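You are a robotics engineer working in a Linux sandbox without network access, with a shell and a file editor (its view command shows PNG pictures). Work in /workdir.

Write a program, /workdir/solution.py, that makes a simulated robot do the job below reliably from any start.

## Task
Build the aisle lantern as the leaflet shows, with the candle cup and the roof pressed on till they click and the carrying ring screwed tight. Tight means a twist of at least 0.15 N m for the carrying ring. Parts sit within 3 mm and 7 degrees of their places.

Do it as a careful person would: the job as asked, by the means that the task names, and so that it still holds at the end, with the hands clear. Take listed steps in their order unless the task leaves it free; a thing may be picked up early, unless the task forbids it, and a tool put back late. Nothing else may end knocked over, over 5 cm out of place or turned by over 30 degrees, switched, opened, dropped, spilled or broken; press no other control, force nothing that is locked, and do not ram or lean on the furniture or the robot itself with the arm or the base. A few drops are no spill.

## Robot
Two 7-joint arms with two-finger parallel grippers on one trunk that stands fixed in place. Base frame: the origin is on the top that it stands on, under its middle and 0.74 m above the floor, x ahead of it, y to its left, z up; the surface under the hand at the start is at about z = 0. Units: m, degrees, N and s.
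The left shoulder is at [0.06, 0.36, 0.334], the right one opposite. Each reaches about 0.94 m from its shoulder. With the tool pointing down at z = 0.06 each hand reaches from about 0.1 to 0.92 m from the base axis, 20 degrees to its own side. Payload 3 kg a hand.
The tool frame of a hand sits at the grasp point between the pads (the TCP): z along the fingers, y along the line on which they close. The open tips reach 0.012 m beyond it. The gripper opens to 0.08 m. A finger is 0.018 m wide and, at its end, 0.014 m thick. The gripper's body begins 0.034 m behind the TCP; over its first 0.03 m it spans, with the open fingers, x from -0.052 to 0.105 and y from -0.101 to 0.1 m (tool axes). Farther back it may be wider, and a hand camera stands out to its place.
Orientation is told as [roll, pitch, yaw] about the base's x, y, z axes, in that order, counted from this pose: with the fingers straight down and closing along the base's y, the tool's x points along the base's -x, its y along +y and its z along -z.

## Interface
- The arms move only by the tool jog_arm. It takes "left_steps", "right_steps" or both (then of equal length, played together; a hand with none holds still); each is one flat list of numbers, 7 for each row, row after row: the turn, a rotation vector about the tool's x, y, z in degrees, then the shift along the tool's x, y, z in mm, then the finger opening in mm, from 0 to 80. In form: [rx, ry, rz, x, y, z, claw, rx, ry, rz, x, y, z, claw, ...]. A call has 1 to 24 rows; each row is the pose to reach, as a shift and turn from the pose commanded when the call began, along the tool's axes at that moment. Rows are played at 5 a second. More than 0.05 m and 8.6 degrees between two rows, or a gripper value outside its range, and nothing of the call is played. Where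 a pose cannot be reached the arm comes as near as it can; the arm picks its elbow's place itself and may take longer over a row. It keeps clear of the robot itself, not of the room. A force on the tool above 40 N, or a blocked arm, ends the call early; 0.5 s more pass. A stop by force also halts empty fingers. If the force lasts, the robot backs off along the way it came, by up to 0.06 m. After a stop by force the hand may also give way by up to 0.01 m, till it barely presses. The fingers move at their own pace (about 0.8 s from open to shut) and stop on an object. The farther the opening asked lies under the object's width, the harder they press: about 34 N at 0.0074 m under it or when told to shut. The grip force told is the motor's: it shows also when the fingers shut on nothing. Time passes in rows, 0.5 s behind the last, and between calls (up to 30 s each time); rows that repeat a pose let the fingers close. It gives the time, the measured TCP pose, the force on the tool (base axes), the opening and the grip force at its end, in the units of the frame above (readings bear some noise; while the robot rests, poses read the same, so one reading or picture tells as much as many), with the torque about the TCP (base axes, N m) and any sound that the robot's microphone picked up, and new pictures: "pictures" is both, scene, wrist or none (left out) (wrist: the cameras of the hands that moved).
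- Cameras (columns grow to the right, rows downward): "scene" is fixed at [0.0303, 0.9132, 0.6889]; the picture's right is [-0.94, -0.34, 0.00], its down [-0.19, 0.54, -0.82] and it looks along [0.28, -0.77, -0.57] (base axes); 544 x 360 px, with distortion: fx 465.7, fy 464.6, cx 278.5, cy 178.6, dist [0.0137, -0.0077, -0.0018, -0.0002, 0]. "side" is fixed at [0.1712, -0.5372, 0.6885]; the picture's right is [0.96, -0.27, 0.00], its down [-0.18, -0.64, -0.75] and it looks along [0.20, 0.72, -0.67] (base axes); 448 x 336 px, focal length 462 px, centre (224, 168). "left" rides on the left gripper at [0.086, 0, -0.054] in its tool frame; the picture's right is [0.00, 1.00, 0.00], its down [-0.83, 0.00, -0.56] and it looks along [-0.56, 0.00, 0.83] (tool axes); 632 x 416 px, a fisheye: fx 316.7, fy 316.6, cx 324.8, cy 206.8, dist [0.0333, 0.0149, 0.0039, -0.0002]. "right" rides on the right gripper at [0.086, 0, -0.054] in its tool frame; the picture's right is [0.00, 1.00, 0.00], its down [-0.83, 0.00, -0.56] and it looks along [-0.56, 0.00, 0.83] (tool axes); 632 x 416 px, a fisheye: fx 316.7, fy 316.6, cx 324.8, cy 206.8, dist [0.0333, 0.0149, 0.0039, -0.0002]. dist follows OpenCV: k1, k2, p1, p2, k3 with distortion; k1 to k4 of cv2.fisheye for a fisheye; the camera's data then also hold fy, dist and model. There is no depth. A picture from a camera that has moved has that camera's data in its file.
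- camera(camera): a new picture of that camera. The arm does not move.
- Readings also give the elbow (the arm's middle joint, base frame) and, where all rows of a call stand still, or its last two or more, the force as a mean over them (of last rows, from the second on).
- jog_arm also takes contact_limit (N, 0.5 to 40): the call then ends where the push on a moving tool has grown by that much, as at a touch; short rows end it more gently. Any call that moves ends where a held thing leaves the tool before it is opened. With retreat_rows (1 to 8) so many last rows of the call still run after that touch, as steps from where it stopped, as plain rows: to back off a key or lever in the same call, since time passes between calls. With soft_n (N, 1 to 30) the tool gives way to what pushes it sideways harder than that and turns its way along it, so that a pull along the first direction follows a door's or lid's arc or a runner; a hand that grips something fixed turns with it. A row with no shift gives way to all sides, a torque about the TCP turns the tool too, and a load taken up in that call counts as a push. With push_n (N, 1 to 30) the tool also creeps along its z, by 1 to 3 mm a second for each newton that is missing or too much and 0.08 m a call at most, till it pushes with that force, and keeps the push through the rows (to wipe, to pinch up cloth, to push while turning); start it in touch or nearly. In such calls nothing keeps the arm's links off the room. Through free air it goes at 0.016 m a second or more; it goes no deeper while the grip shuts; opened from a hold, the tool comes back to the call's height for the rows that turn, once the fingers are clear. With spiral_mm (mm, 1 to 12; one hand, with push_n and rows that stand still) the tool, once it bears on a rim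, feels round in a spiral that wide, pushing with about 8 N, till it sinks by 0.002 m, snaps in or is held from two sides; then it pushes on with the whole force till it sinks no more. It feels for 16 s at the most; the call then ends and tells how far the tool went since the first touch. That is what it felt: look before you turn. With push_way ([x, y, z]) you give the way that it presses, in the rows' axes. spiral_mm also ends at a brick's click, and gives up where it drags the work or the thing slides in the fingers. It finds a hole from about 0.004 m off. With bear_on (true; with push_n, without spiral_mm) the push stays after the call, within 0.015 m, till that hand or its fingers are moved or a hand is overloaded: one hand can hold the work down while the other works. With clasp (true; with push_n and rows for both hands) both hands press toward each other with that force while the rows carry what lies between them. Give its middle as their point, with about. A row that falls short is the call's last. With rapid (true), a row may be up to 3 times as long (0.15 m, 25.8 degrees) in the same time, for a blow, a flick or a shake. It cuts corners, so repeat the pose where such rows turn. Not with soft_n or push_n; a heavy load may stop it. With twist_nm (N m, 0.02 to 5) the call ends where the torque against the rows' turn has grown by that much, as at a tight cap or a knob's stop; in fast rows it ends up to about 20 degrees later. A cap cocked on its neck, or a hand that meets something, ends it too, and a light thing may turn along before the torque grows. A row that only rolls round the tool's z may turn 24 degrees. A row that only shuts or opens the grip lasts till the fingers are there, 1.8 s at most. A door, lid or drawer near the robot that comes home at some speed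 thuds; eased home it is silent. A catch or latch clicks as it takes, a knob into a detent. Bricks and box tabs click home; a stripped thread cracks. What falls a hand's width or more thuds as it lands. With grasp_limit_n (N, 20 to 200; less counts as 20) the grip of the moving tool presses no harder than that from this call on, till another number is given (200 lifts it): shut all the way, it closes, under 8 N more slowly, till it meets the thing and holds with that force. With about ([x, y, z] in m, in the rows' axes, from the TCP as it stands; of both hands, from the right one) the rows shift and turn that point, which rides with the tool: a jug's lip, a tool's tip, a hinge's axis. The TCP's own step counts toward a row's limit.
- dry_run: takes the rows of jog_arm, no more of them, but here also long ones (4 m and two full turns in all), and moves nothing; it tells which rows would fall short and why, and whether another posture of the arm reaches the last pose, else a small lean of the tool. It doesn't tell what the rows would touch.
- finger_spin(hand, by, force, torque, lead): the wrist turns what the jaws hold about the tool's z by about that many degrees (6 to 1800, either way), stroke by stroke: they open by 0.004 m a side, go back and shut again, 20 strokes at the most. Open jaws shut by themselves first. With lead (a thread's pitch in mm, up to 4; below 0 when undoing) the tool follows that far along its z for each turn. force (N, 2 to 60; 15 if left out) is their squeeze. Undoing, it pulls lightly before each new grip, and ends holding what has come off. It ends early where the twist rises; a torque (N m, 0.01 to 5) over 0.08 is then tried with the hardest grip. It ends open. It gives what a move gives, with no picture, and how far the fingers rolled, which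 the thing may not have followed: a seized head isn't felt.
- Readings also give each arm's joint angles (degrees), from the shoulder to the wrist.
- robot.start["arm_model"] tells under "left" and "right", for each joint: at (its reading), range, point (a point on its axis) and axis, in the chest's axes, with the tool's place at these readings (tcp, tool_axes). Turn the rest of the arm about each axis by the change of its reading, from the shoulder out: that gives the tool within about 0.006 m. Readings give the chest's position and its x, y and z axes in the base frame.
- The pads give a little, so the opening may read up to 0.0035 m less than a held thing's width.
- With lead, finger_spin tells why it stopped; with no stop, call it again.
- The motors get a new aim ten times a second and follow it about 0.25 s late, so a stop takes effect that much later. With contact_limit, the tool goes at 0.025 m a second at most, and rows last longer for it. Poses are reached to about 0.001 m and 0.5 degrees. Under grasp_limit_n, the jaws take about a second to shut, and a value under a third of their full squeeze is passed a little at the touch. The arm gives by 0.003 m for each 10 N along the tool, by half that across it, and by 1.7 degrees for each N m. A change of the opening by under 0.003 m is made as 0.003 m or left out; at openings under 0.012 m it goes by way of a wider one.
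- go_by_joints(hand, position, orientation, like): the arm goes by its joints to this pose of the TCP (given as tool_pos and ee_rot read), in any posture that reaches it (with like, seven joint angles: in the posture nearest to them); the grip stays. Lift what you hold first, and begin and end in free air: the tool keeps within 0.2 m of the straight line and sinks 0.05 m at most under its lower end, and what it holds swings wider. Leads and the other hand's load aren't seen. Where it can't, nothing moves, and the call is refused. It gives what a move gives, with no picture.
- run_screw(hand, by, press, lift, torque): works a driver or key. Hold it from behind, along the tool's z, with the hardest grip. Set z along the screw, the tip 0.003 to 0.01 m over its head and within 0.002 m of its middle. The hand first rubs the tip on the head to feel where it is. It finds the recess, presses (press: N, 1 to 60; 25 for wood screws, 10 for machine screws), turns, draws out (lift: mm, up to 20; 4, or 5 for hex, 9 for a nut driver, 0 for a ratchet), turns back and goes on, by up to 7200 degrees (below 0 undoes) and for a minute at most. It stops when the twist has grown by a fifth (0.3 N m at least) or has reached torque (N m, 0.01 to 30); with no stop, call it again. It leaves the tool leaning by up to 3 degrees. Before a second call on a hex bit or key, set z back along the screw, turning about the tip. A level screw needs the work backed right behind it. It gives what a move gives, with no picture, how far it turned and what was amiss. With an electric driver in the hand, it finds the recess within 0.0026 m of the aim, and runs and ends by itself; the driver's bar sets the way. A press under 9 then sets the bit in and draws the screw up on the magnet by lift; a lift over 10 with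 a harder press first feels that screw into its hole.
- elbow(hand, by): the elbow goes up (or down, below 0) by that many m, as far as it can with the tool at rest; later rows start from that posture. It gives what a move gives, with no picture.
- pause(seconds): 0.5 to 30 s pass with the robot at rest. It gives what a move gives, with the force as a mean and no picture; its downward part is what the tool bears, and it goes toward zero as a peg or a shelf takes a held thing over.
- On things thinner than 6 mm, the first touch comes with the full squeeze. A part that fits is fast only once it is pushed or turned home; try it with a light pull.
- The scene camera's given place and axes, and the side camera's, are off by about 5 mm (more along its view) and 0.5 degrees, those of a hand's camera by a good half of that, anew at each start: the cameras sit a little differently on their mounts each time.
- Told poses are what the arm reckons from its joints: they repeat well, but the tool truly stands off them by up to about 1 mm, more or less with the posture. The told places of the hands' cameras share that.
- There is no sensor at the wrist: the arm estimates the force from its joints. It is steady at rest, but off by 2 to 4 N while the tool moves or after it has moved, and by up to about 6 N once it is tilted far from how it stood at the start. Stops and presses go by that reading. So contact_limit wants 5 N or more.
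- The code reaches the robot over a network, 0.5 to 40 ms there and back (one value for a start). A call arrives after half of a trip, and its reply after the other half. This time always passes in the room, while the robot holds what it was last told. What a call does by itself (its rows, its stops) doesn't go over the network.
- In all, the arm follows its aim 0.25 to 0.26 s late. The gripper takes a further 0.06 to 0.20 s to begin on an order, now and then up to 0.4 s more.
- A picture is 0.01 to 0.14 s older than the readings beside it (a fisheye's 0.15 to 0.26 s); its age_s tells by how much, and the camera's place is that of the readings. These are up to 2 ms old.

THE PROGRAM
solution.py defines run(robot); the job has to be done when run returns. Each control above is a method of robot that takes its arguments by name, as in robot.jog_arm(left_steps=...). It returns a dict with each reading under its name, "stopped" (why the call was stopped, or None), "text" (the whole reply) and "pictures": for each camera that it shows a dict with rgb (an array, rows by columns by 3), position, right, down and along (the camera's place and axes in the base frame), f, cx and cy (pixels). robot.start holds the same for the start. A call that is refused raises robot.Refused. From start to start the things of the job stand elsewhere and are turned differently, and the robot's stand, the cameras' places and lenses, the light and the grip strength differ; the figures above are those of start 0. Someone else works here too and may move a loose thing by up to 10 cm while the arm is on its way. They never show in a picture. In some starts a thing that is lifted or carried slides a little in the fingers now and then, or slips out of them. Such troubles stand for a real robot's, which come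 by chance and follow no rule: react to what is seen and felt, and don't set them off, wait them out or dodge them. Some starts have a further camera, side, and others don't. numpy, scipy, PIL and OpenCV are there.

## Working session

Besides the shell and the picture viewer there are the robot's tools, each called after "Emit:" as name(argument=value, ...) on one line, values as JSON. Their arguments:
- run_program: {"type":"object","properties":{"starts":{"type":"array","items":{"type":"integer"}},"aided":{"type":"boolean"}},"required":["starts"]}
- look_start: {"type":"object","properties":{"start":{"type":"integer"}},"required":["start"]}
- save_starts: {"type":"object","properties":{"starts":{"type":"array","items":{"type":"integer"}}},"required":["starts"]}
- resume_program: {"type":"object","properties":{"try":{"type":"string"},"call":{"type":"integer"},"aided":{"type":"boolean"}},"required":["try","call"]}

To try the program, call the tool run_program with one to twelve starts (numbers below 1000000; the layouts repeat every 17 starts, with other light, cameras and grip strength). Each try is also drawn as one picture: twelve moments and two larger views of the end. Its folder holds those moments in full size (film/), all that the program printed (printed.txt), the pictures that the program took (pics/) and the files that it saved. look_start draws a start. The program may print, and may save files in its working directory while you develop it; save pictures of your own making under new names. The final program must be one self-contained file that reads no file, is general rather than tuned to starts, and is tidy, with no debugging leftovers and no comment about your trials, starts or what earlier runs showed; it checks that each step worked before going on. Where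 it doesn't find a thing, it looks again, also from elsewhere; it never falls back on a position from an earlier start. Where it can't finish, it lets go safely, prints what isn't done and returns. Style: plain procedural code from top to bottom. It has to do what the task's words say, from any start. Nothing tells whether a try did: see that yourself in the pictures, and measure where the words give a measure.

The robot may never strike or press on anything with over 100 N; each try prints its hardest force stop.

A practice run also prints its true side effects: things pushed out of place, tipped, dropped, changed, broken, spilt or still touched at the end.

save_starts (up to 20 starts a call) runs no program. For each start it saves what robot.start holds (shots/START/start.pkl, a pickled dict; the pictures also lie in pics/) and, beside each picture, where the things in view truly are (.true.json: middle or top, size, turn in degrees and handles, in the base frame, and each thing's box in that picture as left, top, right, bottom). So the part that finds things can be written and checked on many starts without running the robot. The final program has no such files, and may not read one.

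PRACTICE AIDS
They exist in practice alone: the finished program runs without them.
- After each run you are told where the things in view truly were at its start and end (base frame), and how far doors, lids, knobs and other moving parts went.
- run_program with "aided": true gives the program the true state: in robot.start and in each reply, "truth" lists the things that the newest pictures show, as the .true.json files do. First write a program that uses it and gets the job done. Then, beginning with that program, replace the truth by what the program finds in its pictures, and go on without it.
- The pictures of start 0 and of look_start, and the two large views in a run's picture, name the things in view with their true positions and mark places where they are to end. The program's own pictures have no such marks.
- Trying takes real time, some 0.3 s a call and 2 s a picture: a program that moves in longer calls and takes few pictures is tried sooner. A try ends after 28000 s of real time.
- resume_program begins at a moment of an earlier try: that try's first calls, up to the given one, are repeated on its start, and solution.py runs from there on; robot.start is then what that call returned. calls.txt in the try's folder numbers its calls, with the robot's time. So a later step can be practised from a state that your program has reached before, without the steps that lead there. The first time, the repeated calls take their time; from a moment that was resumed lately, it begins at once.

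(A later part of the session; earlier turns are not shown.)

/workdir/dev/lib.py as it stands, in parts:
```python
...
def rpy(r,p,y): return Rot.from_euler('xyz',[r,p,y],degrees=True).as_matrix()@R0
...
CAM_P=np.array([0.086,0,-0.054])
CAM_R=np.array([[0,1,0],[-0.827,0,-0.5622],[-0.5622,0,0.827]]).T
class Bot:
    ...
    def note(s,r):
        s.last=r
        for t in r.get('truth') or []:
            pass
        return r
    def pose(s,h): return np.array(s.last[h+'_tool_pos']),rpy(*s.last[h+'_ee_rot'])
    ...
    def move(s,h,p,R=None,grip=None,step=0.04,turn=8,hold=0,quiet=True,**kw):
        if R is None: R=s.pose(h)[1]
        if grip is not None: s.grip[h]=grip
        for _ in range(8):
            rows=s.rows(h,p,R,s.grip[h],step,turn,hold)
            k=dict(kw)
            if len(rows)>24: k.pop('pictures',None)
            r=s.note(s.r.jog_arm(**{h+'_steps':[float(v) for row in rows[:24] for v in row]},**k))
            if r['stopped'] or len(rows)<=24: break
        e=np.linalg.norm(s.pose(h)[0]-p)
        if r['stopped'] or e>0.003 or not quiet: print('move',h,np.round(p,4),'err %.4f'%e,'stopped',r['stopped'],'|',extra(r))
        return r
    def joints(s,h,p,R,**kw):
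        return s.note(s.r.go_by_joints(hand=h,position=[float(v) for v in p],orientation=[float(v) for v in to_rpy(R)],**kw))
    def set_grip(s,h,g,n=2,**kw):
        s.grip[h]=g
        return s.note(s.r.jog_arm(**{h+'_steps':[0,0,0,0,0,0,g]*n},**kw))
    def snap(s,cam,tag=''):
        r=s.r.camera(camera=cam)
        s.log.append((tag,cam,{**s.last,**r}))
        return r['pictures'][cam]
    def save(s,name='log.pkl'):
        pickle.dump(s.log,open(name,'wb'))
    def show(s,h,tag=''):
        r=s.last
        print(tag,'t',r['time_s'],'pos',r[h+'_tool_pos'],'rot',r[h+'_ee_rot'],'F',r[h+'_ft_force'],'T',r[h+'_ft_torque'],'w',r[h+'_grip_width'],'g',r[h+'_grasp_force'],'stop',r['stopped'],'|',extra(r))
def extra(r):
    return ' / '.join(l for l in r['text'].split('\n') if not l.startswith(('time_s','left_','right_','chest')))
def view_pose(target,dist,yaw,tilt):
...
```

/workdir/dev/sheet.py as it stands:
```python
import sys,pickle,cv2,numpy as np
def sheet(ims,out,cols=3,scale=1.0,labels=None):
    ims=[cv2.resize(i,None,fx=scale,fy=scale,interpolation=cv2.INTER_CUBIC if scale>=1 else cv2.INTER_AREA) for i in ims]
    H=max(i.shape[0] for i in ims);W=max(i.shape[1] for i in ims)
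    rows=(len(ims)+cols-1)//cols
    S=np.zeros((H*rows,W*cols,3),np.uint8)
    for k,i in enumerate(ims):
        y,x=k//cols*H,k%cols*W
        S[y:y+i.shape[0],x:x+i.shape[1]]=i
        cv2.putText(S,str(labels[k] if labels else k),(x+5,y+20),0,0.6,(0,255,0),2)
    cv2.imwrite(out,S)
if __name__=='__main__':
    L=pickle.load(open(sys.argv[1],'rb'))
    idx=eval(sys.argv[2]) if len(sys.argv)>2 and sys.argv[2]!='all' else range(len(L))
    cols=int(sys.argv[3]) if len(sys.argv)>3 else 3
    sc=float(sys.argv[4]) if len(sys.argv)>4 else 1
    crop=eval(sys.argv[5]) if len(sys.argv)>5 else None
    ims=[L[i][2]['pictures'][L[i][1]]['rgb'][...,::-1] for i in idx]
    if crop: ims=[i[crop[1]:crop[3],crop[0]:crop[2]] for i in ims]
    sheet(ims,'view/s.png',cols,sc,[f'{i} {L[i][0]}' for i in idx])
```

```bash
cd /workdir; head -c 1500 runs/005_start0/printed.txt; python3 dev/sheet.py runs/005_start0/log.pkl "[0,2,4,6,7,9]" 3 1.5 "(125,60,525,416)"
```

```text
 t 5.2 pos [0.42, 0.1574, 0.4505] rot [0.5, -55.7, -90.4] F [1.5, 2.7, -1.0] T [-0.49, 0.25, -0.44] w 0.08 g 0.1 stop None | 
[42.7, -40.1, -26.4, 147.4, 43.5, 56.2, -92.0]
[-31.8, -39.4, 28.0, 148.4, 18.5, 68.6, -16.5]
[0.165, 0.418, 0.04] 200 left hand would fall short: row 1, 2 (row 1: the arm would meet the robot's body; short by 0.072 m and 44.0 degrees; no clear posture reaches the last pose from here) ['stopped', 'text', 'left hand would fall short', 'pictures'] 0.8717513084411621
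[0.165, 0.418, 0.04] 30 left hand would fall short: row 1, 2 (row 1: the arm would meet the robot's body; short by 0.068 m and 8.0 degrees; no clear posture reaches the last pose from here) ['stopped', 'text', 'left hand would fall short', 'pictures'] 0.4807107448577881
[0.162, 0.487, 0.04] 50 left hand would fall short: row 1, 2 (row 1: the arm would meet the robot's body; short by 0.049 m and 8.0 degrees; no clear posture reaches the last pose from here; it does with the tool turned by [-23.0, 19.0, 0.0] degrees about the base axes) ['stopped', 'text', 'left hand would fall short', 'pictures'] 0.5166525840759277
[0.162, 0.487, 0.04] -130 left hand would fall short: row 1, 2 (row 1: the arm would meet the robot's body; short by 0.049 m and 22.0 degrees; another posture of the arm reaches the last pose) ['stopped', 'text', 'left hand would fall short', 'pictures'] 0.6342017650604248
[0.139, 0.192, 0.05] -82 left hand would fall short: row 2 (row 2: joint 2, 4 at its end (1 is at the shoulder)
```

View /workdir/view/s.png

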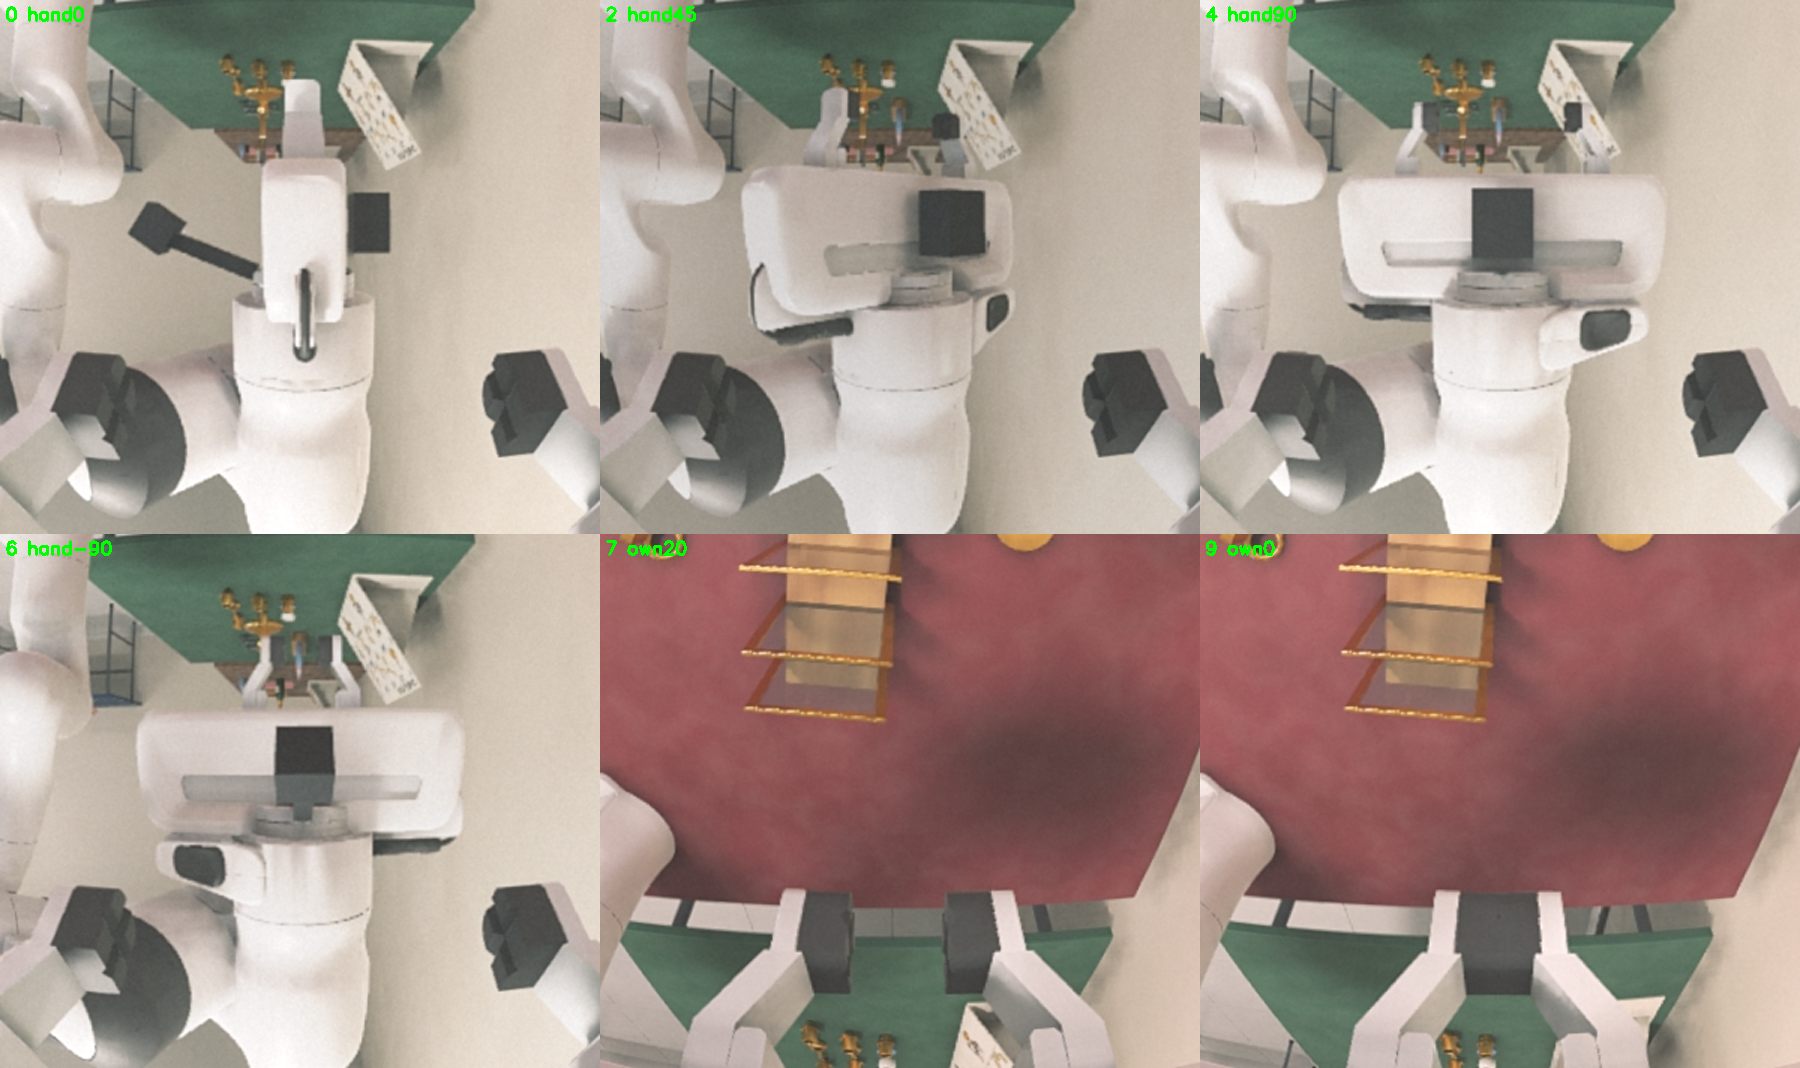

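```bash
cd /workdir; cat >> dev/lib.py <<'EOF'
def level_view(b,h,target,dist,az,elev,like=None):
    """camera of hand h looks at target, heading az, looking down by elev"""
    R=Rot.from_euler('z',az,degrees=True).as_matrix()@rpy(0,34.2-(90-elev),0)
    c=np.array(target)-dist*(R@CAM_R[:,2])
    return c-R@CAM_P,R
def things(b,name,cam='scene'):
    r=b.r.camera(camera=cam)
    return [t for t in r['truth'] if t['name']==name]
EOF
cat > solution.py <<'EOF'
import sys,os
sys.path.insert(0,'/workdir/dev')
from lib import *
def run(robot):
    b=Bot(robot); h='right'
    T={t['name']:t for t in robot.start['truth']}
    def see(tag,cam=h):
        b.snap(cam,tag)
        for t in b.log[-1][2]['truth']: T[t['name']]=t
    def tr(n): t=T[n]; print('   ',n,t['centre'],t['yaw'],t['tilt'],t['foot_top_z'])
    b.move('left',[0.45,0.45,0.40],rpy(0,0,0))
    b.move(h,[0.4,-0.1,0.3],rpy(0,0,0))
    f=T['lantern frame']
    b.move(h,[*f['centre'][:2],0.25],rpy(0,0,88),hold=6); see('frame'); f=T['lantern frame']
    c=T['candle cup']['centre']
    b.move(h,[c[0],c[1],0.25],rpy(0,0,88),grip=65); b.move(h,[c[0],c[1],0.12],hold=6); see('cup'); c=T['candle cup']['centre']
    b.move(h,[c[0],c[1],0.038],hold=1); b.show(h,'at cup')
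    b.set_grip(h,0,1); b.show(h,'gripped'); see('gripped')
    b.move(h,[c[0],c[1],0.25]); b.note(robot.pause(seconds=1)); b.show(h,'lifted'); see('held'); tr('candle cup')
    p,R=level_view(b,'left',[c[0],c[1],0.22],0.16,-150,-15); b.joints('left',p,R); see('cup side','left')
    p,R=level_view(b,'left',[*f['centre'][:2],0.05],0.3,-135,25); b.joints('left',p,R)
    f=T['lantern frame']; fc=f['centre']
    b.move(h,[fc[0],fc[1],0.25],rpy(0,0,f['yaw'])); b.move(h,[fc[0],fc[1],0.075],hold=1); b.move(h,[fc[0],fc[1],0.075],hold=1); b.show(h,'over peg'); see('over'); see('over','left'); tr('candle cup'); tr('lantern frame')
    b.move(h,[fc[0],fc[1],0.04],contact_limit=6,step=0.005); b.show(h,'touch'); see('touch','left'); tr('candle cup')
    for n in (10,15,20,25,30):
        b.note(robot.jog_arm(right_steps=[0,0,0,0,0,0,0]*5,push_n=n)); b.show(h,'push %d'%n); see('push','left'); tr('candle cup')
        if 'click' in b.last['text']: break
    b.set_grip(h,60,1); b.show(h,'open')
    b.move(h,[fc[0],fc[1],0.25]); see('after'); tr('candle cup'); tr('lantern frame')
    c=T['votive candle']['centre']
    b.move(h,[c[0],c[1],0.25],rpy(0,0,0)); b.move(h,[c[0],c[1],0.12],hold=6); see('candle'); c=T['votive candle']['centre']
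    b.move(h,[c[0],c[1],0.036],hold=1)
    b.set_grip(h,0,1,grasp_limit_n=20); b.show(h,'gripped'); 
    b.move(h,[c[0],c[1],0.25]); see('held'); tr('votive candle')
    b.move(h,[fc[0],fc[1],0.25],rpy(0,0,f['yaw'])); b.move(h,[fc[0],fc[1],0.11],hold=1); b.move(h,[fc[0],fc[1],0.11],hold=1); see('over'); tr('votive candle')
    b.move(h,[fc[0],fc[1],0.06],contact_limit=6,step=0.005); b.show(h,'touch'); see('touch','left'); tr('votive candle')
    b.set_grip(h,55,1); b.move(h,[fc[0],fc[1],0.25]); see('after'); tr('votive candle'); tr('candle cup'); tr('lantern frame')
    b.save()
EOF
```

```text
(no output)
```

Emit:
run_program(starts=[11], aided=true)

```text
start 11: the program crashed; ended at 22 s after 16 calls; force stops 0; side effects: lantern cup is still touched; picture: runs/006_start11/film.png
truly, at the start (base frame, m): lantern frame middle [0.215, 0.013, 0.072], turned 88.0 degrees; votive candle middle [0.402, 0.111, 0.026], turned -75.0 degrees; lantern pane middle [0.447, -0.031, 0.07], turned -2.0 degrees; lantern pane middle [0.445, -0.075, 0.07], turned -2.0 degrees; lantern pane middle [0.443, -0.127, 0.07], turned -2.0 degrees; lantern pane middle [0.441, -0.171, 0.07], turned -2.0 degrees; chimney hood middle [0.477, -0.264, 0.006], turned 172.0 degrees; candle cup middle [0.223, 0.193, 0.024], turned -180.0 degrees; lantern roof middle [0.375, 0.33, 0.046], turned 127.0 degrees; carrying ring middle [0.334, -0.077, 0.01], turned 26.0 degrees; leaflet middle [0.609, 0.356, 0.133], turned -87.0 degrees; pane block middle [0.444, -0.101, 0.016], turned -92.0 degrees
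truly, at the end (base frame, m): lantern frame middle [0.215, 0.013, 0.072], turned 88.0 degrees; votive candle middle [0.402, 0.111, 0.026], turned -75.0 degrees; lantern pane middle [0.447, -0.031, 0.07], turned -2.0 degrees; lantern pane middle [0.445, -0.075, 0.07], turned -2.0 degrees; lantern pane middle [0.443, -0.127, 0.07], turned -2.0 degrees; lantern pane middle [0.441, -0.171, 0.07], turned -2.0 degrees; chimney hood middle [0.477, -0.264, 0.006], turned 172.0 degrees; candle cup middle [0.224, 0.192, 0.236], turned -180.0 degrees; lantern roof middle [0.375, 0.33, 0.046], turned 127.0 degrees; carrying ring middle [0.334, -0.077, 0.01], turned 26.0 degrees; leaflet middle [0.609, 0.356, 0.133], turned -87.0 degrees; pane block middle [0.444, -0.101, 0.016], turned -92.0 degrees
at cup t 13.6 pos [0.2227, 0.1931, 0.0378] rot [-0.1, 0.0, 88.0] F [-0.1, 3.3, 0.2] T [-0.37, -0.05, -0.02] w 0.0652 g 0.0 stop None | right joints allow a turn about the tool's z of: [160.0, -230.0]
gripped t 15.2 pos [0.2229, 0.193, 0.0378] rot [-0.1, 0.0, 88.0] F [0.0, 3.3, 0.3] T [-0.36, -0.06, -0.03] w 0.045 g 29.9 stop None | right joints allow a turn about the tool's z of: [160.0, -230.0]
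lifted t 18.4 pos [0.2237, 0.1928, 0.2497] rot [-0.1, 0.0, 88.0] F [-0.4, 1.6, -1.5] T [-0.24, -0.09, -0.03] w 0.045 g 30.0 stop None | 
    candle cup [0.224, 0.192, 0.236] -180.0 0 [0.212, 0.26]
Traceback (most recent call last):
  File "solution.py", line 21, in run
    p,R=level_view(b,'left',[*f['centre'][:2],0.05],0.3,-135,25); b.joints('left',p,R)
                                                                  ~~~~~~~~^^^^^^^^^^^^
  File "/workdir/dev/lib.py", line 39, in joints
    return s.note(s.r.go_by_joints(hand=h,position=[float(v) for v in p],orientation=[float(v) for v in to_rpy(R)],**kw))
                  ~~~~~~~~~~~~~~~~^^^^^^^^^^^^^^^^^^^^^^^^^^^^^^^^^^^^^^^^^^^^^^^^^^^^^^^^^^^^^^^^^^^^^^^^^^^^^^^^^^^^^^
Refused: it found no way there; nothing moved
```

```bash
cd /workdir; cat >> dev/lib.py <<'EOF'
def watch(b,h,target,opts):
    for d,az,el in opts:
        p,R=level_view(b,h,target,d,az,el)
        try: b.joints(h,p,R); return True
        except b.r.Refused as e: pass
    print('no view')
EOF
python3 - <<'EOF'
s=open('solution.py').read()
s=s.replace("p,R=level_view(b,'left',[*f['centre'][:2],0.05],0.3,-135,25); b.joints('left',p,R)","b.joints('left',[0.45,0.4,0.35],rpy(0,0,-60)); watch(b,'left',[*f['centre'][:2],0.05],[(0.28,-110,35),(0.3,-120,45),(0.3,-100,45)])")
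open('solution.py','w').write(s)
EOF
```

```text
(no output)
```

Emit:
run_program(starts=[11], aided=true)

```text
start 11: the program ran to its end; ended at 60 s after 55 calls; force stops 0; side effects: none; picture: runs/007_start11/film.png
truly, at the start (base frame, m): lantern frame middle [0.215, 0.013, 0.072], turned 88.0 degrees; votive candle middle [0.402, 0.111, 0.026], turned -75.0 degrees; lantern pane middle [0.447, -0.031, 0.07], turned -2.0 degrees; lantern pane middle [0.445, -0.075, 0.07], turned -2.0 degrees; lantern pane middle [0.443, -0.127, 0.07], turned -2.0 degrees; lantern pane middle [0.441, -0.171, 0.07], turned -2.0 degrees; chimney hood middle [0.477, -0.264, 0.006], turned 172.0 degrees; candle cup middle [0.223, 0.193, 0.024], turned -180.0 degrees; lantern roof middle [0.375, 0.33, 0.046], turned 127.0 degrees; carrying ring middle [0.334, -0.077, 0.01], turned 26.0 degrees; leaflet middle [0.609, 0.356, 0.133], turned -87.0 degrees; pane block middle [0.444, -0.101, 0.016], turned -92.0 degrees
truly, at the end (base frame, m): lantern frame middle [0.215, 0.012, 0.072], turned 88.0 degrees; votive candle middle [0.215, 0.012, 0.077], turned 8.0 degrees; lantern pane middle [0.447, -0.031, 0.07], turned -2.0 degrees; lantern pane middle [0.445, -0.075, 0.07], turned -2.0 degrees; lantern pane middle [0.443, -0.127, 0.07], turned -2.0 degrees; lantern pane middle [0.441, -0.171, 0.07], turned -2.0 degrees; chimney hood middle [0.477, -0.264, 0.006], turned 172.0 degrees; candle cup middle [0.215, 0.012, 0.042], turned -179.0 degrees; lantern roof middle [0.375, 0.33, 0.046], turned 127.0 degrees; carrying ring middle [0.334, -0.077, 0.01], turned 26.0 degrees; leaflet middle [0.609, 0.356, 0.133], turned -87.0 degrees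; pane block middle [0.444, -0.101, 0.016], turned -92.0 degrees

push 25 t 36.0 pos [0.2149, 0.0135, 0.0554] rot [-0.3, -0.1, 88.0] F [-3.8, -5.3, 23.5] T [-0.27, 0.09, 0.08] w 0.045 g 30.2 stop None | right joints allow a turn about the tool's z of: [190.0, -240.0]
    candle cup [0.215, 0.013, 0.042] -179.0 0 [0.018, 0.066]
push 30 t 37.5 pos [0.2149, 0.0142, 0.0508] rot [-0.2, -0.3, 88.0] F [-3.4, -1.4, 23.6] T [-0.17, 0.12, -0.04] w 0.0446 g 29.5 stop None | right joints allow a turn about the tool's z of: [190.0, -240.0]
    candle cup [0.215, 0.013, 0.042] -179.0 0 [0.018, 0.066]
open t 39.3 pos [0.2148, 0.0141, 0.0508] rot [-0.2, -0.3, 88.0] F [-0.1, 3.1, -1.8] T [-0.23, -0.07, 0.06] w 0.0598 g 0.0 stop None | right joints allow a turn about the tool's z of: [190.0, -240.0]
move right [0.215 0.013 0.25 ] err 0.0079 stopped None | right joints allow a turn about the tool's z of: [180.0, -190.0]
    candle cup [0.215, 0.012, 0.042] -179.0 0 [0.018, 0.066]
    lantern frame [0.215, 0.012, 0.072] 88.0 0 [0.0, 0.143]
gripped t 49.2 pos [0.4017, 0.111, 0.0361] rot [0.2, 0.1, -0.1] F [-0.4, 1.2, 0.7] T [-0.1, -0.17, 0.11] w 0.0353 g 17.8 stop None | right joints allow a turn about the tool's z of: [100.0, -300.0]
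    votive candle [0.402, 0.111, 0.24] -75.0 0 [0.214, 0.266]
    votive candle [0.215, 0.014, 0.099] 13.0 0 [0.073, 0.126]
move right [0.215 0.013 0.06 ] err 0.0403 stopped stopped in row 4 (right hand): the force on the tool changed by as much as was asked; the commanded pose now lies on the row's line, as far along as the tool got | right joints allow a turn about the tool's z of: [130.0, -230.0] / stopped in row 4 (right hand): the force on the tool changed by as much as was asked; the commanded pose now lies on the row's line, as far along as the tool got
touch t 57.6 pos [0.2153, 0.0129, 0.1003] rot [0.1, -0.1, 87.9] F [-1.6, 2.7, 1.9] T [-0.38, -0.19, -0.15] w 0.0353 g 17.5 stop stopped in row 4 (right hand): the force on the tool changed by as much as was asked; the commanded pose now lies on the row's line, as far along as the tool got | right joints allow a turn about the tool's z of: [130.0, -230.0] / stopped in row 4 (right hand): the force on the tool changed by as much as was asked; the commanded pose now lies on the row's line, as far along as the tool got
    votive candle [0.215, 0.014, 0.09] 13.0 0 [0.064, 0.116]
    votive candle [0.215, 0.012, 0.077] 8.0 0 [0.051, 0.103]
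    candle cup [0.215, 0.012, 0.042] -179.0 0 [0.018, 0.066]
    lantern frame [0.215, 0.012, 0.072] 88.0 0 [0.0, 0.143]
```

```bash
cd /workdir; sed -i "s/if not l.startswith(('time_s','left_','right_','chest')))/if not l.startswith(('time_s','left_','right_','chest','left joints','right joints','stopped in')))/; s/'stop',r\['stopped'\]/'stop',(r['stopped'] or '')[:90]/; s/'stopped',r\['stopped'\]/'stopped',(r['stopped'] or '')[:90]/" dev/lib.py; sed 's/right joints allow[^]]*]//; s/the commanded pose[^|]*//g' runs/007_start11/printed.txt | head -22 | cut -c1-260; python3 dev/sheet.py runs/007_start11/log.pkl "[2,3,4,5,6,7,13,15,16]" 3 1.3 "(105,0,545,416)"
```

```text
at cup t 13.6 pos [0.2226, 0.1932, 0.0374] rot [-0.1, 0.0, 88.0] F [0.0, 3.0, 0.0] T [-0.27, -0.15, 0.01] w 0.0652 g 0.0 stop None | 
gripped t 15.2 pos [0.2228, 0.1931, 0.0375] rot [-0.1, 0.0, 88.0] F [0.0, 3.0, 0.1] T [-0.27, -0.15, 0.01] w 0.045 g 29.9 stop None | 
lifted t 18.4 pos [0.2238, 0.1927, 0.25] rot [-0.1, 0.0, 88.0] F [-0.2, 1.5, -1.4] T [-0.22, -0.01, -0.03] w 0.045 g 30.3 stop None | 
    candle cup [0.224, 0.192, 0.236] -180.0 0 [0.212, 0.261]
no view
over peg t 28.2 pos [0.2154, 0.0129, 0.0748] rot [-0.2, 0.0, 88.0] F [0.7, 2.9, -1.3] T [-0.27, 0.0, -0.05] w 0.045 g 30.3 stop None | 
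    candle cup [0.215, 0.012, 0.061] -180.0 0 [0.037, 0.086]
    lantern frame [0.215, 0.013, 0.072] 88.0 0 [0.0, 0.143]
move right [0.215 0.013 0.04 ] err 0.0155 stopped stopped in row 6 (right hand): the force on the tool changed by as much as was asked; |  / heard: snap / stopped in row 6 (right hand): the force on the tool changed by as much as was asked; 
touch t 29.9 pos [0.2149, 0.0134, 0.0555] rot [-0.1, 0.0, 88.0] F [0.2, 2.7, -4.8] T [-0.21, 0.04, 0.11] w 0.045 g 29.7 stop stopped in row 6 (right hand): the force on the tool changed by as much as was asked; |  / heard: snap / stopped in row 6 (right hand):
    candle cup [0.215, 0.013, 0.042] -179.0 0 [0.018, 0.066]
push 10 t 31.4 pos [0.2149, 0.0134, 0.0555] rot [-0.1, 0.0, 88.0] F [-1.4, -1.1, 8.1] T [-0.27, 0.1, 0.11] w 0.045 g 29.9 stop None | 
    candle cup [0.215, 0.013, 0.042] -179.0 0 [0.018, 0.066]
push 15 t 32.9 pos [0.2149, 0.0134, 0.0555] rot [-0.1, 0.0, 88.0] F [-2.1, -2.9, 14.6] T [-0.29, 0.13, 0.11] w 0.045 g 30.1 stop None | 
    candle cup [0.215, 0.013, 0.042] -179.0 0 [0.018, 0.066]
push 20 t 34.5 pos [0.2149, 0.0134, 0.0555] rot [-0.2, -0.1, 88.0] F [-2.8, -3.8, 17.8] T [-0.27, 0.13, 0.09] w 0.045 g 30.1 stop None | 
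    candle cup [0.215, 0.013, 0.042] -179.0 0 [0.018, 0.066]
push 25 t 36.0 pos [0.2149, 0.0135, 0.0554] rot [-0.3, -0.1, 88.0] F [-3.8, -5.3, 23.5] T [-0.27, 0.09, 0.08] w 0.045 g 30.2 stop None | 
    candle cup [0.215, 0.013, 0.042] -179.0 0 [0.018, 0.066]
push 30 t 37.5 pos [0.2149, 0.0142, 0.0508] rot [-0.2, -0.3, 88.0] F [-3.4, -1.4, 23.6] T [-0.17, 0.12, -0.04] w 0.0446 g 29.5 stop None | 
    candle cup [0.215, 0.013, 0.042] -179.0 0 [0.018, 0.066]
open t 39.3 pos [0.2148, 0.0141, 0.0508] rot [-0.2, -0.3, 88.0] F [-0.1, 3.1, -1.8] T [-0.23, -0.07, 0.06] w 0.0598 g 0.0 stop None | 
```

View /workdir/view/s.png

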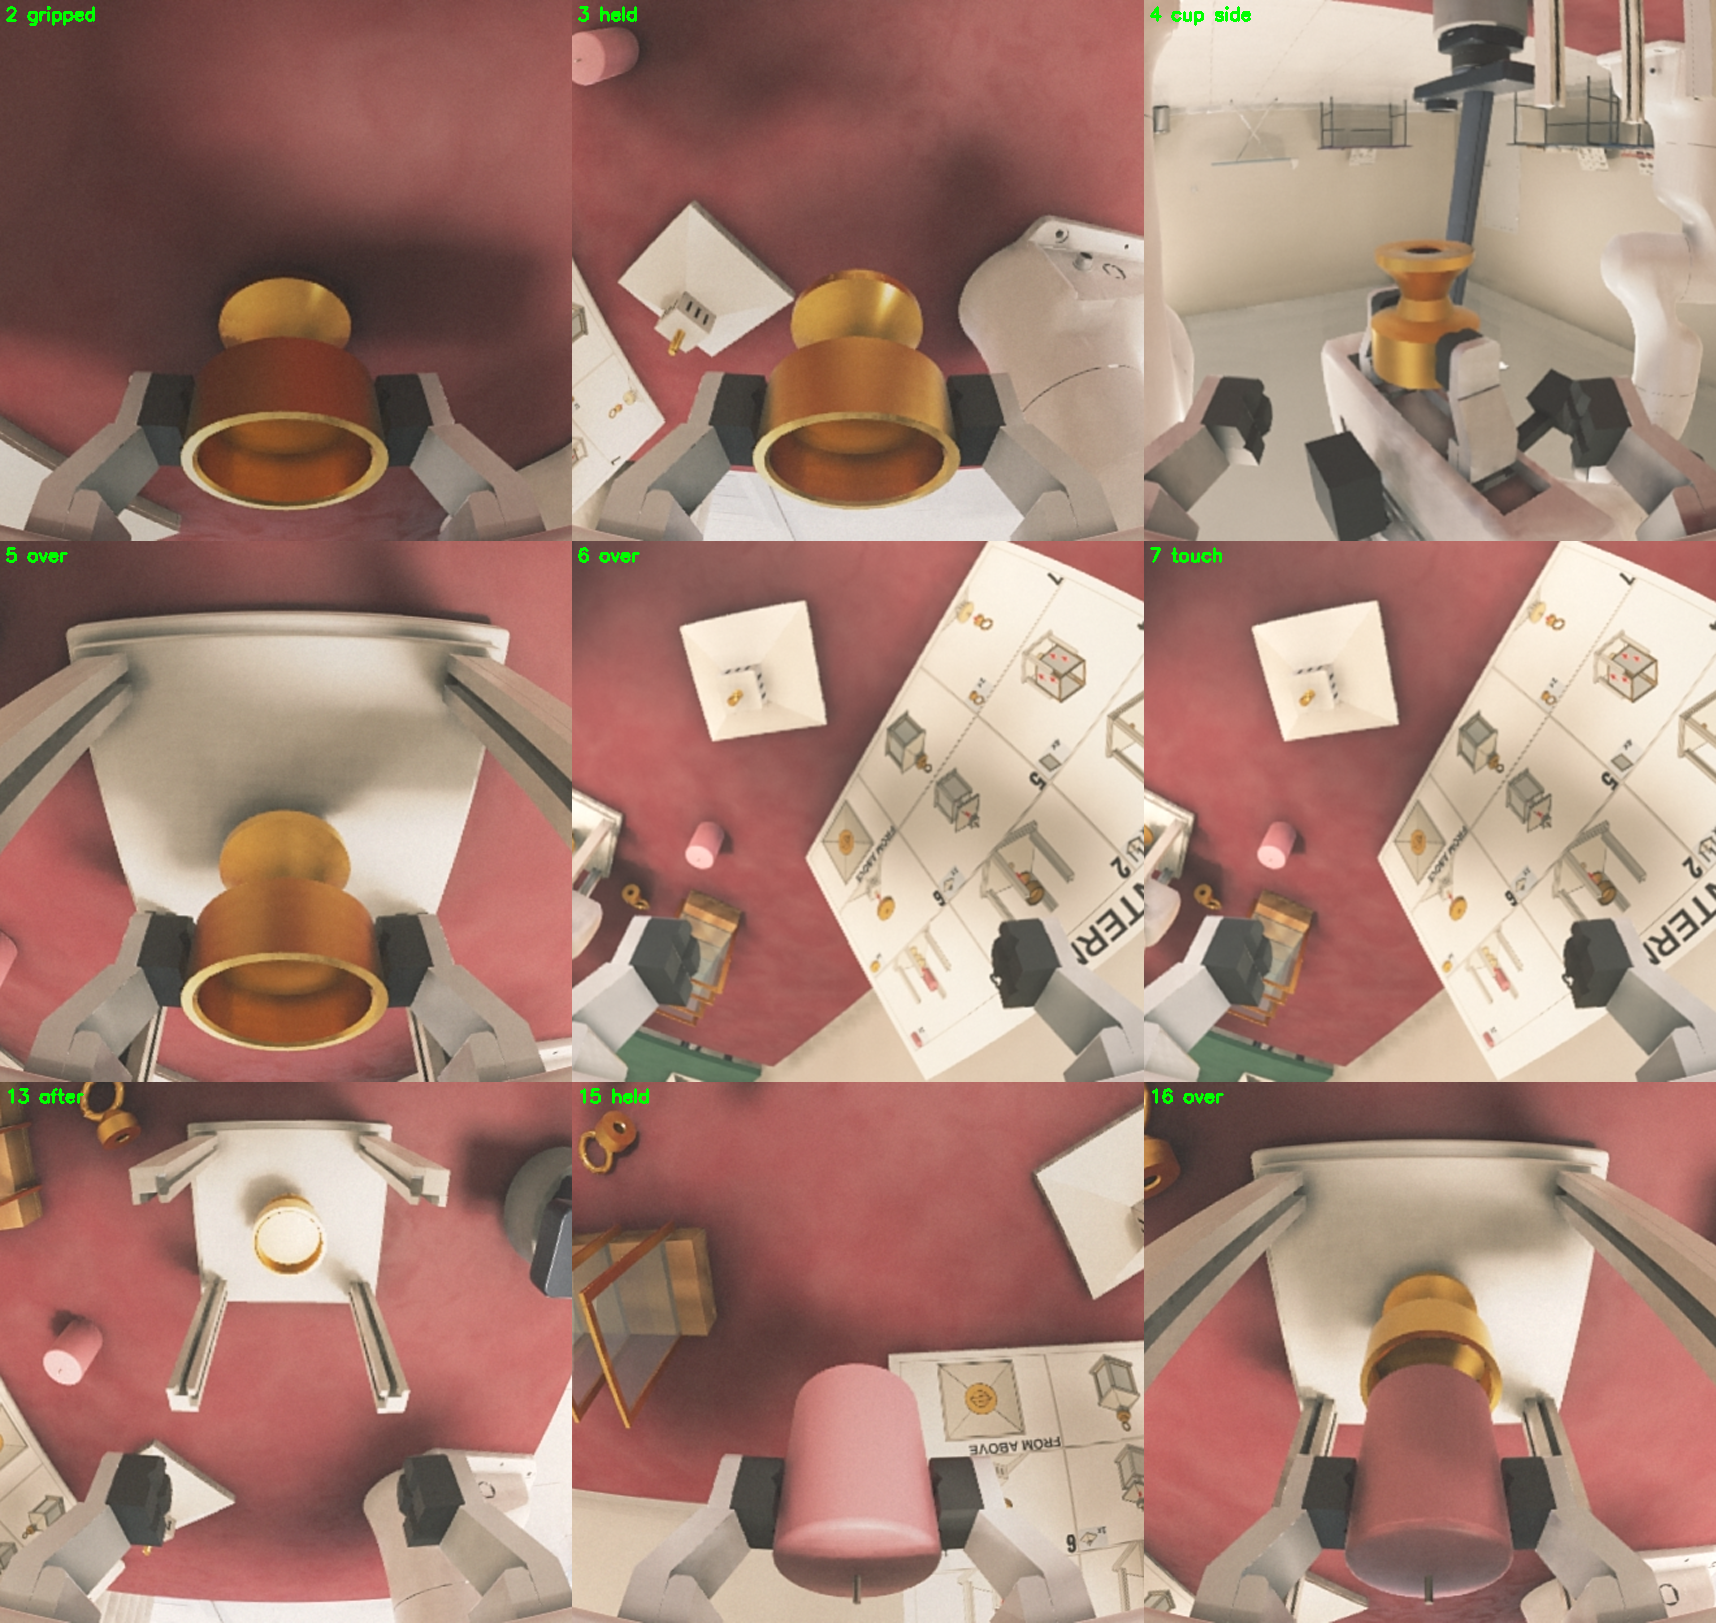

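```bash
cd /workdir; tail -3 runs/007_start11/calls.txt; cat > solution.py <<'EOF'
import sys,os
sys.path.insert(0,'/workdir/dev')
from lib import *
def run(robot):
    b=Bot(robot); h='right'
    T={}
    def see(tag,cam=h):
        b.snap(cam,tag)
        for t in b.log[-1][2]['truth']: T[t['name']]=t
        T['panes']=[t for t in b.log[-1][2]['truth'] if t['name']=='lantern pane']
    def tr(n):
        for t in (T['panes'] if n=='panes' else [T[n]]): print('   ',n,t['centre'],t['yaw'],t['tilt'],t['foot_top_z'])
    see('s','scene'); P=list(T['panes']); f=T['lantern frame']
    for k in range(4):
        c=P[k]['centre']; yw=P[k]['yaw']
        b.move(h,[*b.pose(h)[0][:2],0.29]); b.move(h,[c[0],c[1],0.29],rpy(0,0,yw),grip=22); b.move(h,[c[0],c[1],0.16],hold=1); see('pane')
        c=min(T['panes'],key=lambda t:np.linalg.norm(np.array(t['centre'])-c))['centre']
        b.move(h,[c[0],c[1],0.122],hold=1); b.set_grip(h,0,1,grasp_limit_n=200); b.show(h,'gripped')
        b.move(h,[c[0],c[1],0.29],step=0.03); b.show(h,'lifted'); 
        if k==0: see('held')
        fy=f['yaw']-90*[0,1,0,1][k]; s=[1,1,-1,-1][k]
        a=np.radians(fy); n=np.array([-np.sin(a),np.cos(a)])
        xy=np.array(f['centre'][:2])+s*n*0.0505
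        b.move(h,[*xy,0.29],rpy(0,0,fy)); b.move(h,[*xy,0.263],hold=1); b.move(h,[*xy,0.263],hold=1); see('over'); tr('panes')
        b.move(h,[*xy,0.125],contact_limit=6,step=0.01); b.show(h,'touch'); see('touch'); tr('panes'); tr('lantern frame')
        if b.pose(h)[0][2]>0.2:
            b.note(robot.jog_arm(right_steps=[0,0,0,0,0,0,0]*5,push_n=8,spiral_mm=4)); b.show(h,'spiral'); see('sp'); tr('panes'); tr('lantern frame')
            b.move(h,[*b.pose(h)[0][:2],0.125],contact_limit=6,step=0.01); b.show(h,'touch'); tr('panes')
        b.set_grip(h,20,1); b.move(h,[*xy,0.2]); see('after'); tr('panes'); f=T['lantern frame']
    b.save()
EOF
```

```text
50 58.7 s jog_arm
51 60.1 s jog_arm
52 60.1 s camera
```

Emit:
resume_program(try="007_start11", call=54, aided=true)

```text
refused: call: 1 to 52 in that try
```

Emit:
resume_program(try="007_start11", call=51, aided=true)

```text
start 11: the program ran to its end; ended at 143 s after 66 calls; force stops 1, the hardest at 40 N; side effects: none; picture: runs/008_start11/film.png
truly, at the start (base frame, m): lantern frame middle [0.215, 0.013, 0.072], turned 88.0 degrees; votive candle middle [0.402, 0.111, 0.026], turned -75.0 degrees; lantern pane middle [0.447, -0.031, 0.07], turned -2.0 degrees; lantern pane middle [0.445, -0.075, 0.07], turned -2.0 degrees; lantern pane middle [0.443, -0.127, 0.07], turned -2.0 degrees; lantern pane middle [0.441, -0.171, 0.07], turned -2.0 degrees; chimney hood middle [0.477, -0.264, 0.006], turned 172.0 degrees; candle cup middle [0.223, 0.193, 0.024], turned -180.0 degrees; lantern roof middle [0.375, 0.33, 0.046], turned 127.0 degrees; carrying ring middle [0.334, -0.077, 0.01], turned 26.0 degrees; leaflet middle [0.609, 0.356, 0.133], turned -87.0 degrees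; pane block middle [0.444, -0.101, 0.016], turned -92.0 degrees
truly, at the end (base frame, m): lantern frame middle [0.215, 0.012, 0.072], turned 88.0 degrees; votive candle middle [0.215, 0.013, 0.077], turned 15.0 degrees; lantern pane middle [0.163, 0.014, 0.08], turned 88.0 degrees; lantern pane middle [0.217, 0.064, 0.08], turned -2.0 degrees; lantern pane middle [0.266, 0.011, 0.08], turned 88.0 degrees; lantern pane middle [0.212, -0.039, 0.08], turned -2.0 degrees; chimney hood middle [0.477, -0.264, 0.006], turned 172.0 degrees; candle cup middle [0.215, 0.012, 0.042], turned -179.0 degrees; lantern roof middle [0.375, 0.33, 0.046], turned 127.0 degrees; carrying ring middle [0.334, -0.077, 0.01], turned 26.0 degrees; pane block middle [0.444, -0.102, 0.016], turned -92.0 degrees; leaflet middle [0.609, 0.356, 0.133], turned -87.0 degrees
 0.01, 0.21] 88.0 0 [0.149, 0.272]
    panes [0.441, -0.174, 0.07] -2.0 0 [0.008, 0.131]
move right [0.2655 0.0102 0.125 ] err 0.0298 stopped stopped in row 12 (right hand): the force on the tool changed by as much as was asked; the | stops so far: 1, the hardest at 40 N
touch t 120.4 pos [0.2661, 0.0108, 0.1548] rot [0.0, -0.1, 88.1] F [1.7, 0.9, -2.4] T [0.04, 0.06, 0.01] w 0.0029 g 29.3 stop stopped in row 12 (right hand): the force on the tool changed by as much as was asked; the | stops so far: 1, the hardest at 40 N
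    panes [0.163, 0.014, 0.08] 88.0 0 [0.018, 0.141]
    panes [0.217, 0.064, 0.08] -2.0 0 [0.018, 0.141]
    panes [0.266, 0.01, 0.103] 88.0 0 [0.041, 0.164]
    panes [0.441, -0.174, 0.07] -2.0 0 [0.008, 0.131]
    lantern frame [0.215, 0.012, 0.072] 88.0 0 [0.0, 0.143]
    panes [0.163, 0.014, 0.08] 88.0 0 [0.018, 0.141]
    panes [0.217, 0.064, 0.08] -2.0 0 [0.018, 0.141]
    panes [0.266, 0.01, 0.08] 88.0 0 [0.018, 0.141]
    panes [0.441, -0.174, 0.07] -2.0 0 [0.008, 0.131]
gripped t 129.6 pos [0.4418, -0.1737, 0.1217] rot [-0.1, 0.1, -2.0] F [0.0, 3.4, -0.6] T [-0.36, -0.17, -0.03] w 0.0029 g 30.4 stop  | stops so far: 1, the hardest at 40 N
lifted t 131.3 pos [0.4397, -0.1746, 0.2893] rot [-0.1, 0.2, -2.0] F [-1.2, 3.8, -2.0] T [-0.43, -0.24, 0.08] w 0.0029 g 30.0 stop  | stops so far: 1, the hardest at 40 N
    panes [0.163, 0.014, 0.08] 88.0 0 [0.018, 0.141]
    panes [0.217, 0.064, 0.08] -2.0 0 [0.018, 0.141]
    panes [0.266, 0.01, 0.08] 88.0 0 [0.018, 0.141]
    panes [0.213, -0.038, 0.21] -2.0 0 [0.149, 0.272]
move right [ 0.2132 -0.0385  0.125 ] err 0.0067 stopped stopped in row 14 (right hand): the force on the tool changed by as much as was asked; the | stops so far: 1, the hardest at 40 N
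touch t 141.1 pos [0.2136, -0.0393, 0.1316] rot [-0.1, -0.2, -2.0] F [-0.3, 1.4, 0.1] T [-0.18, -0.21, 0.08] w 0.0029 g 30.1 stop stopped in row 14 (right hand): the force on the tool changed by as much as was asked; the | stops so far: 1, the hardest at 40 N
    panes [0.163, 0.014, 0.08] 88.0 0 [0.018, 0.141]
    panes [0.217, 0.064, 0.08] -2.0 0 [0.018, 0.141]
    panes [0.266, 0.011, 0.08] 88.0 0 [0.018, 0.141]
    panes [0.212, -0.039, 0.08] -2.0 0 [0.018, 0.141]
    lantern frame [0.215, 0.012, 0.072] 88.0 0 [0.0, 0.143]
    panes [0.163, 0.014, 0.08] 88.0 0 [0.018, 0.141]
    panes [0.217, 0.064, 0.08] -2.0 0 [0.018, 0.141]
    panes [0.266, 0.011, 0.08] 88.0 0 [0.018, 0.141]
    panes [0.212, -0.039, 0.08] -2.0 0 [0.018, 0.141]
```

```bash
cd /workdir; grep -v '^    ' runs/008_start11/printed.txt | cut -c1-200 | sed 's/the force on the tool//; s/stops so far.*//' | head -14; python3 dev/sheet.py runs/008_start11/log.pkl "[1,2,3,4,7,-1]" 3 1.3 "(105,0,545,416)"
```

```text
gripped t 66.6 pos [0.4472, -0.0306, 0.1217] rot [0.1, -0.2, -2.1] F [-0.4, 3.4, -0.2] T [-0.14, 0.01, 0.04] w 0.0029 g 29.8 stop  | 
lifted t 68.3 pos [0.4474, -0.0314, 0.2905] rot [-0.1, -0.2, -2.1] F [0.6, 3.6, -1.2] T [-0.29, 0.09, -0.07] w 0.0029 g 29.9 stop  | 
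move right [0.1645 0.0138 0.125 ] err 0.0068 stopped stopped in row 14 (right hand):  changed by as much as was asked; the | 
touch t 79.2 pos [0.1635, 0.0149, 0.1316] rot [0.1, -0.1, 88.0] F [-1.4, 2.3, -1.5] T [-0.19, -0.23, 0.08] w 0.0029 g 30.2 stop stopped in row 14 (right hand):  changed by as much
gripped t 88.6 pos [0.4455, -0.0756, 0.1222] rot [-0.3, 0.0, -1.8] F [-1.4, 1.2, -0.4] T [-0.48, -0.18, 0.0] w 0.0029 g 29.9 stop  | 
lifted t 90.3 pos [0.4449, -0.075, 0.2904] rot [0.0, 0.0, -1.6] F [0.0, 3.3, -0.6] T [-0.2, -0.12, -0.03] w 0.0029 g 29.8 stop  | 
move right [0.2168 0.0625 0.125 ] err 0.0074 stopped stopped in row 14 (right hand):  changed by as much as was asked; the | 
touch t 100.1 pos [0.2172, 0.0637, 0.1323] rot [0.0, 0.0, -2.2] F [-0.8, 2.0, 1.0] T [-0.11, -0.44, -0.02] w 0.0029 g 29.7 stop stopped in row 14 (right hand):  changed by as much
gripped t 108.7 pos [0.4435, -0.1269, 0.1221] rot [0.1, 0.1, -2.1] F [-0.9, 4.4, -0.3] T [-0.12, -0.17, 0.02] w 0.0029 g 30.3 stop  | 
lifted t 110.4 pos [0.4427, -0.1275, 0.2899] rot [-0.2, 0.1, -2.0] F [-0.5, 3.4, -1.7] T [-0.18, -0.19, -0.1] w 0.0029 g 30.2 stop  | 
move right [0.2655 0.0102 0.125 ] err 0.0298 stopped stopped in row 12 (right hand):  changed by as much as was asked; the | 
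touch t 120.4 pos [0.2661, 0.0108, 0.1548] rot [0.0, -0.1, 88.1] F [1.7, 0.9, -2.4] T [0.04, 0.06, 0.01] w 0.0029 g 29.3 stop stopped in row 12 (right hand):  changed by as much a
gripped t 129.6 pos [0.4418, -0.1737, 0.1217] rot [-0.1, 0.1, -2.0] F [0.0, 3.4, -0.6] T [-0.36, -0.17, -0.03] w 0.0029 g 30.4 stop  | 
lifted t 131.3 pos [0.4397, -0.1746, 0.2893] rot [-0.1, 0.2, -2.0] F [-1.2, 3.8, -2.0] T [-0.43, -0.24, 0.08] w 0.0029 g 30.0 stop  | 
```

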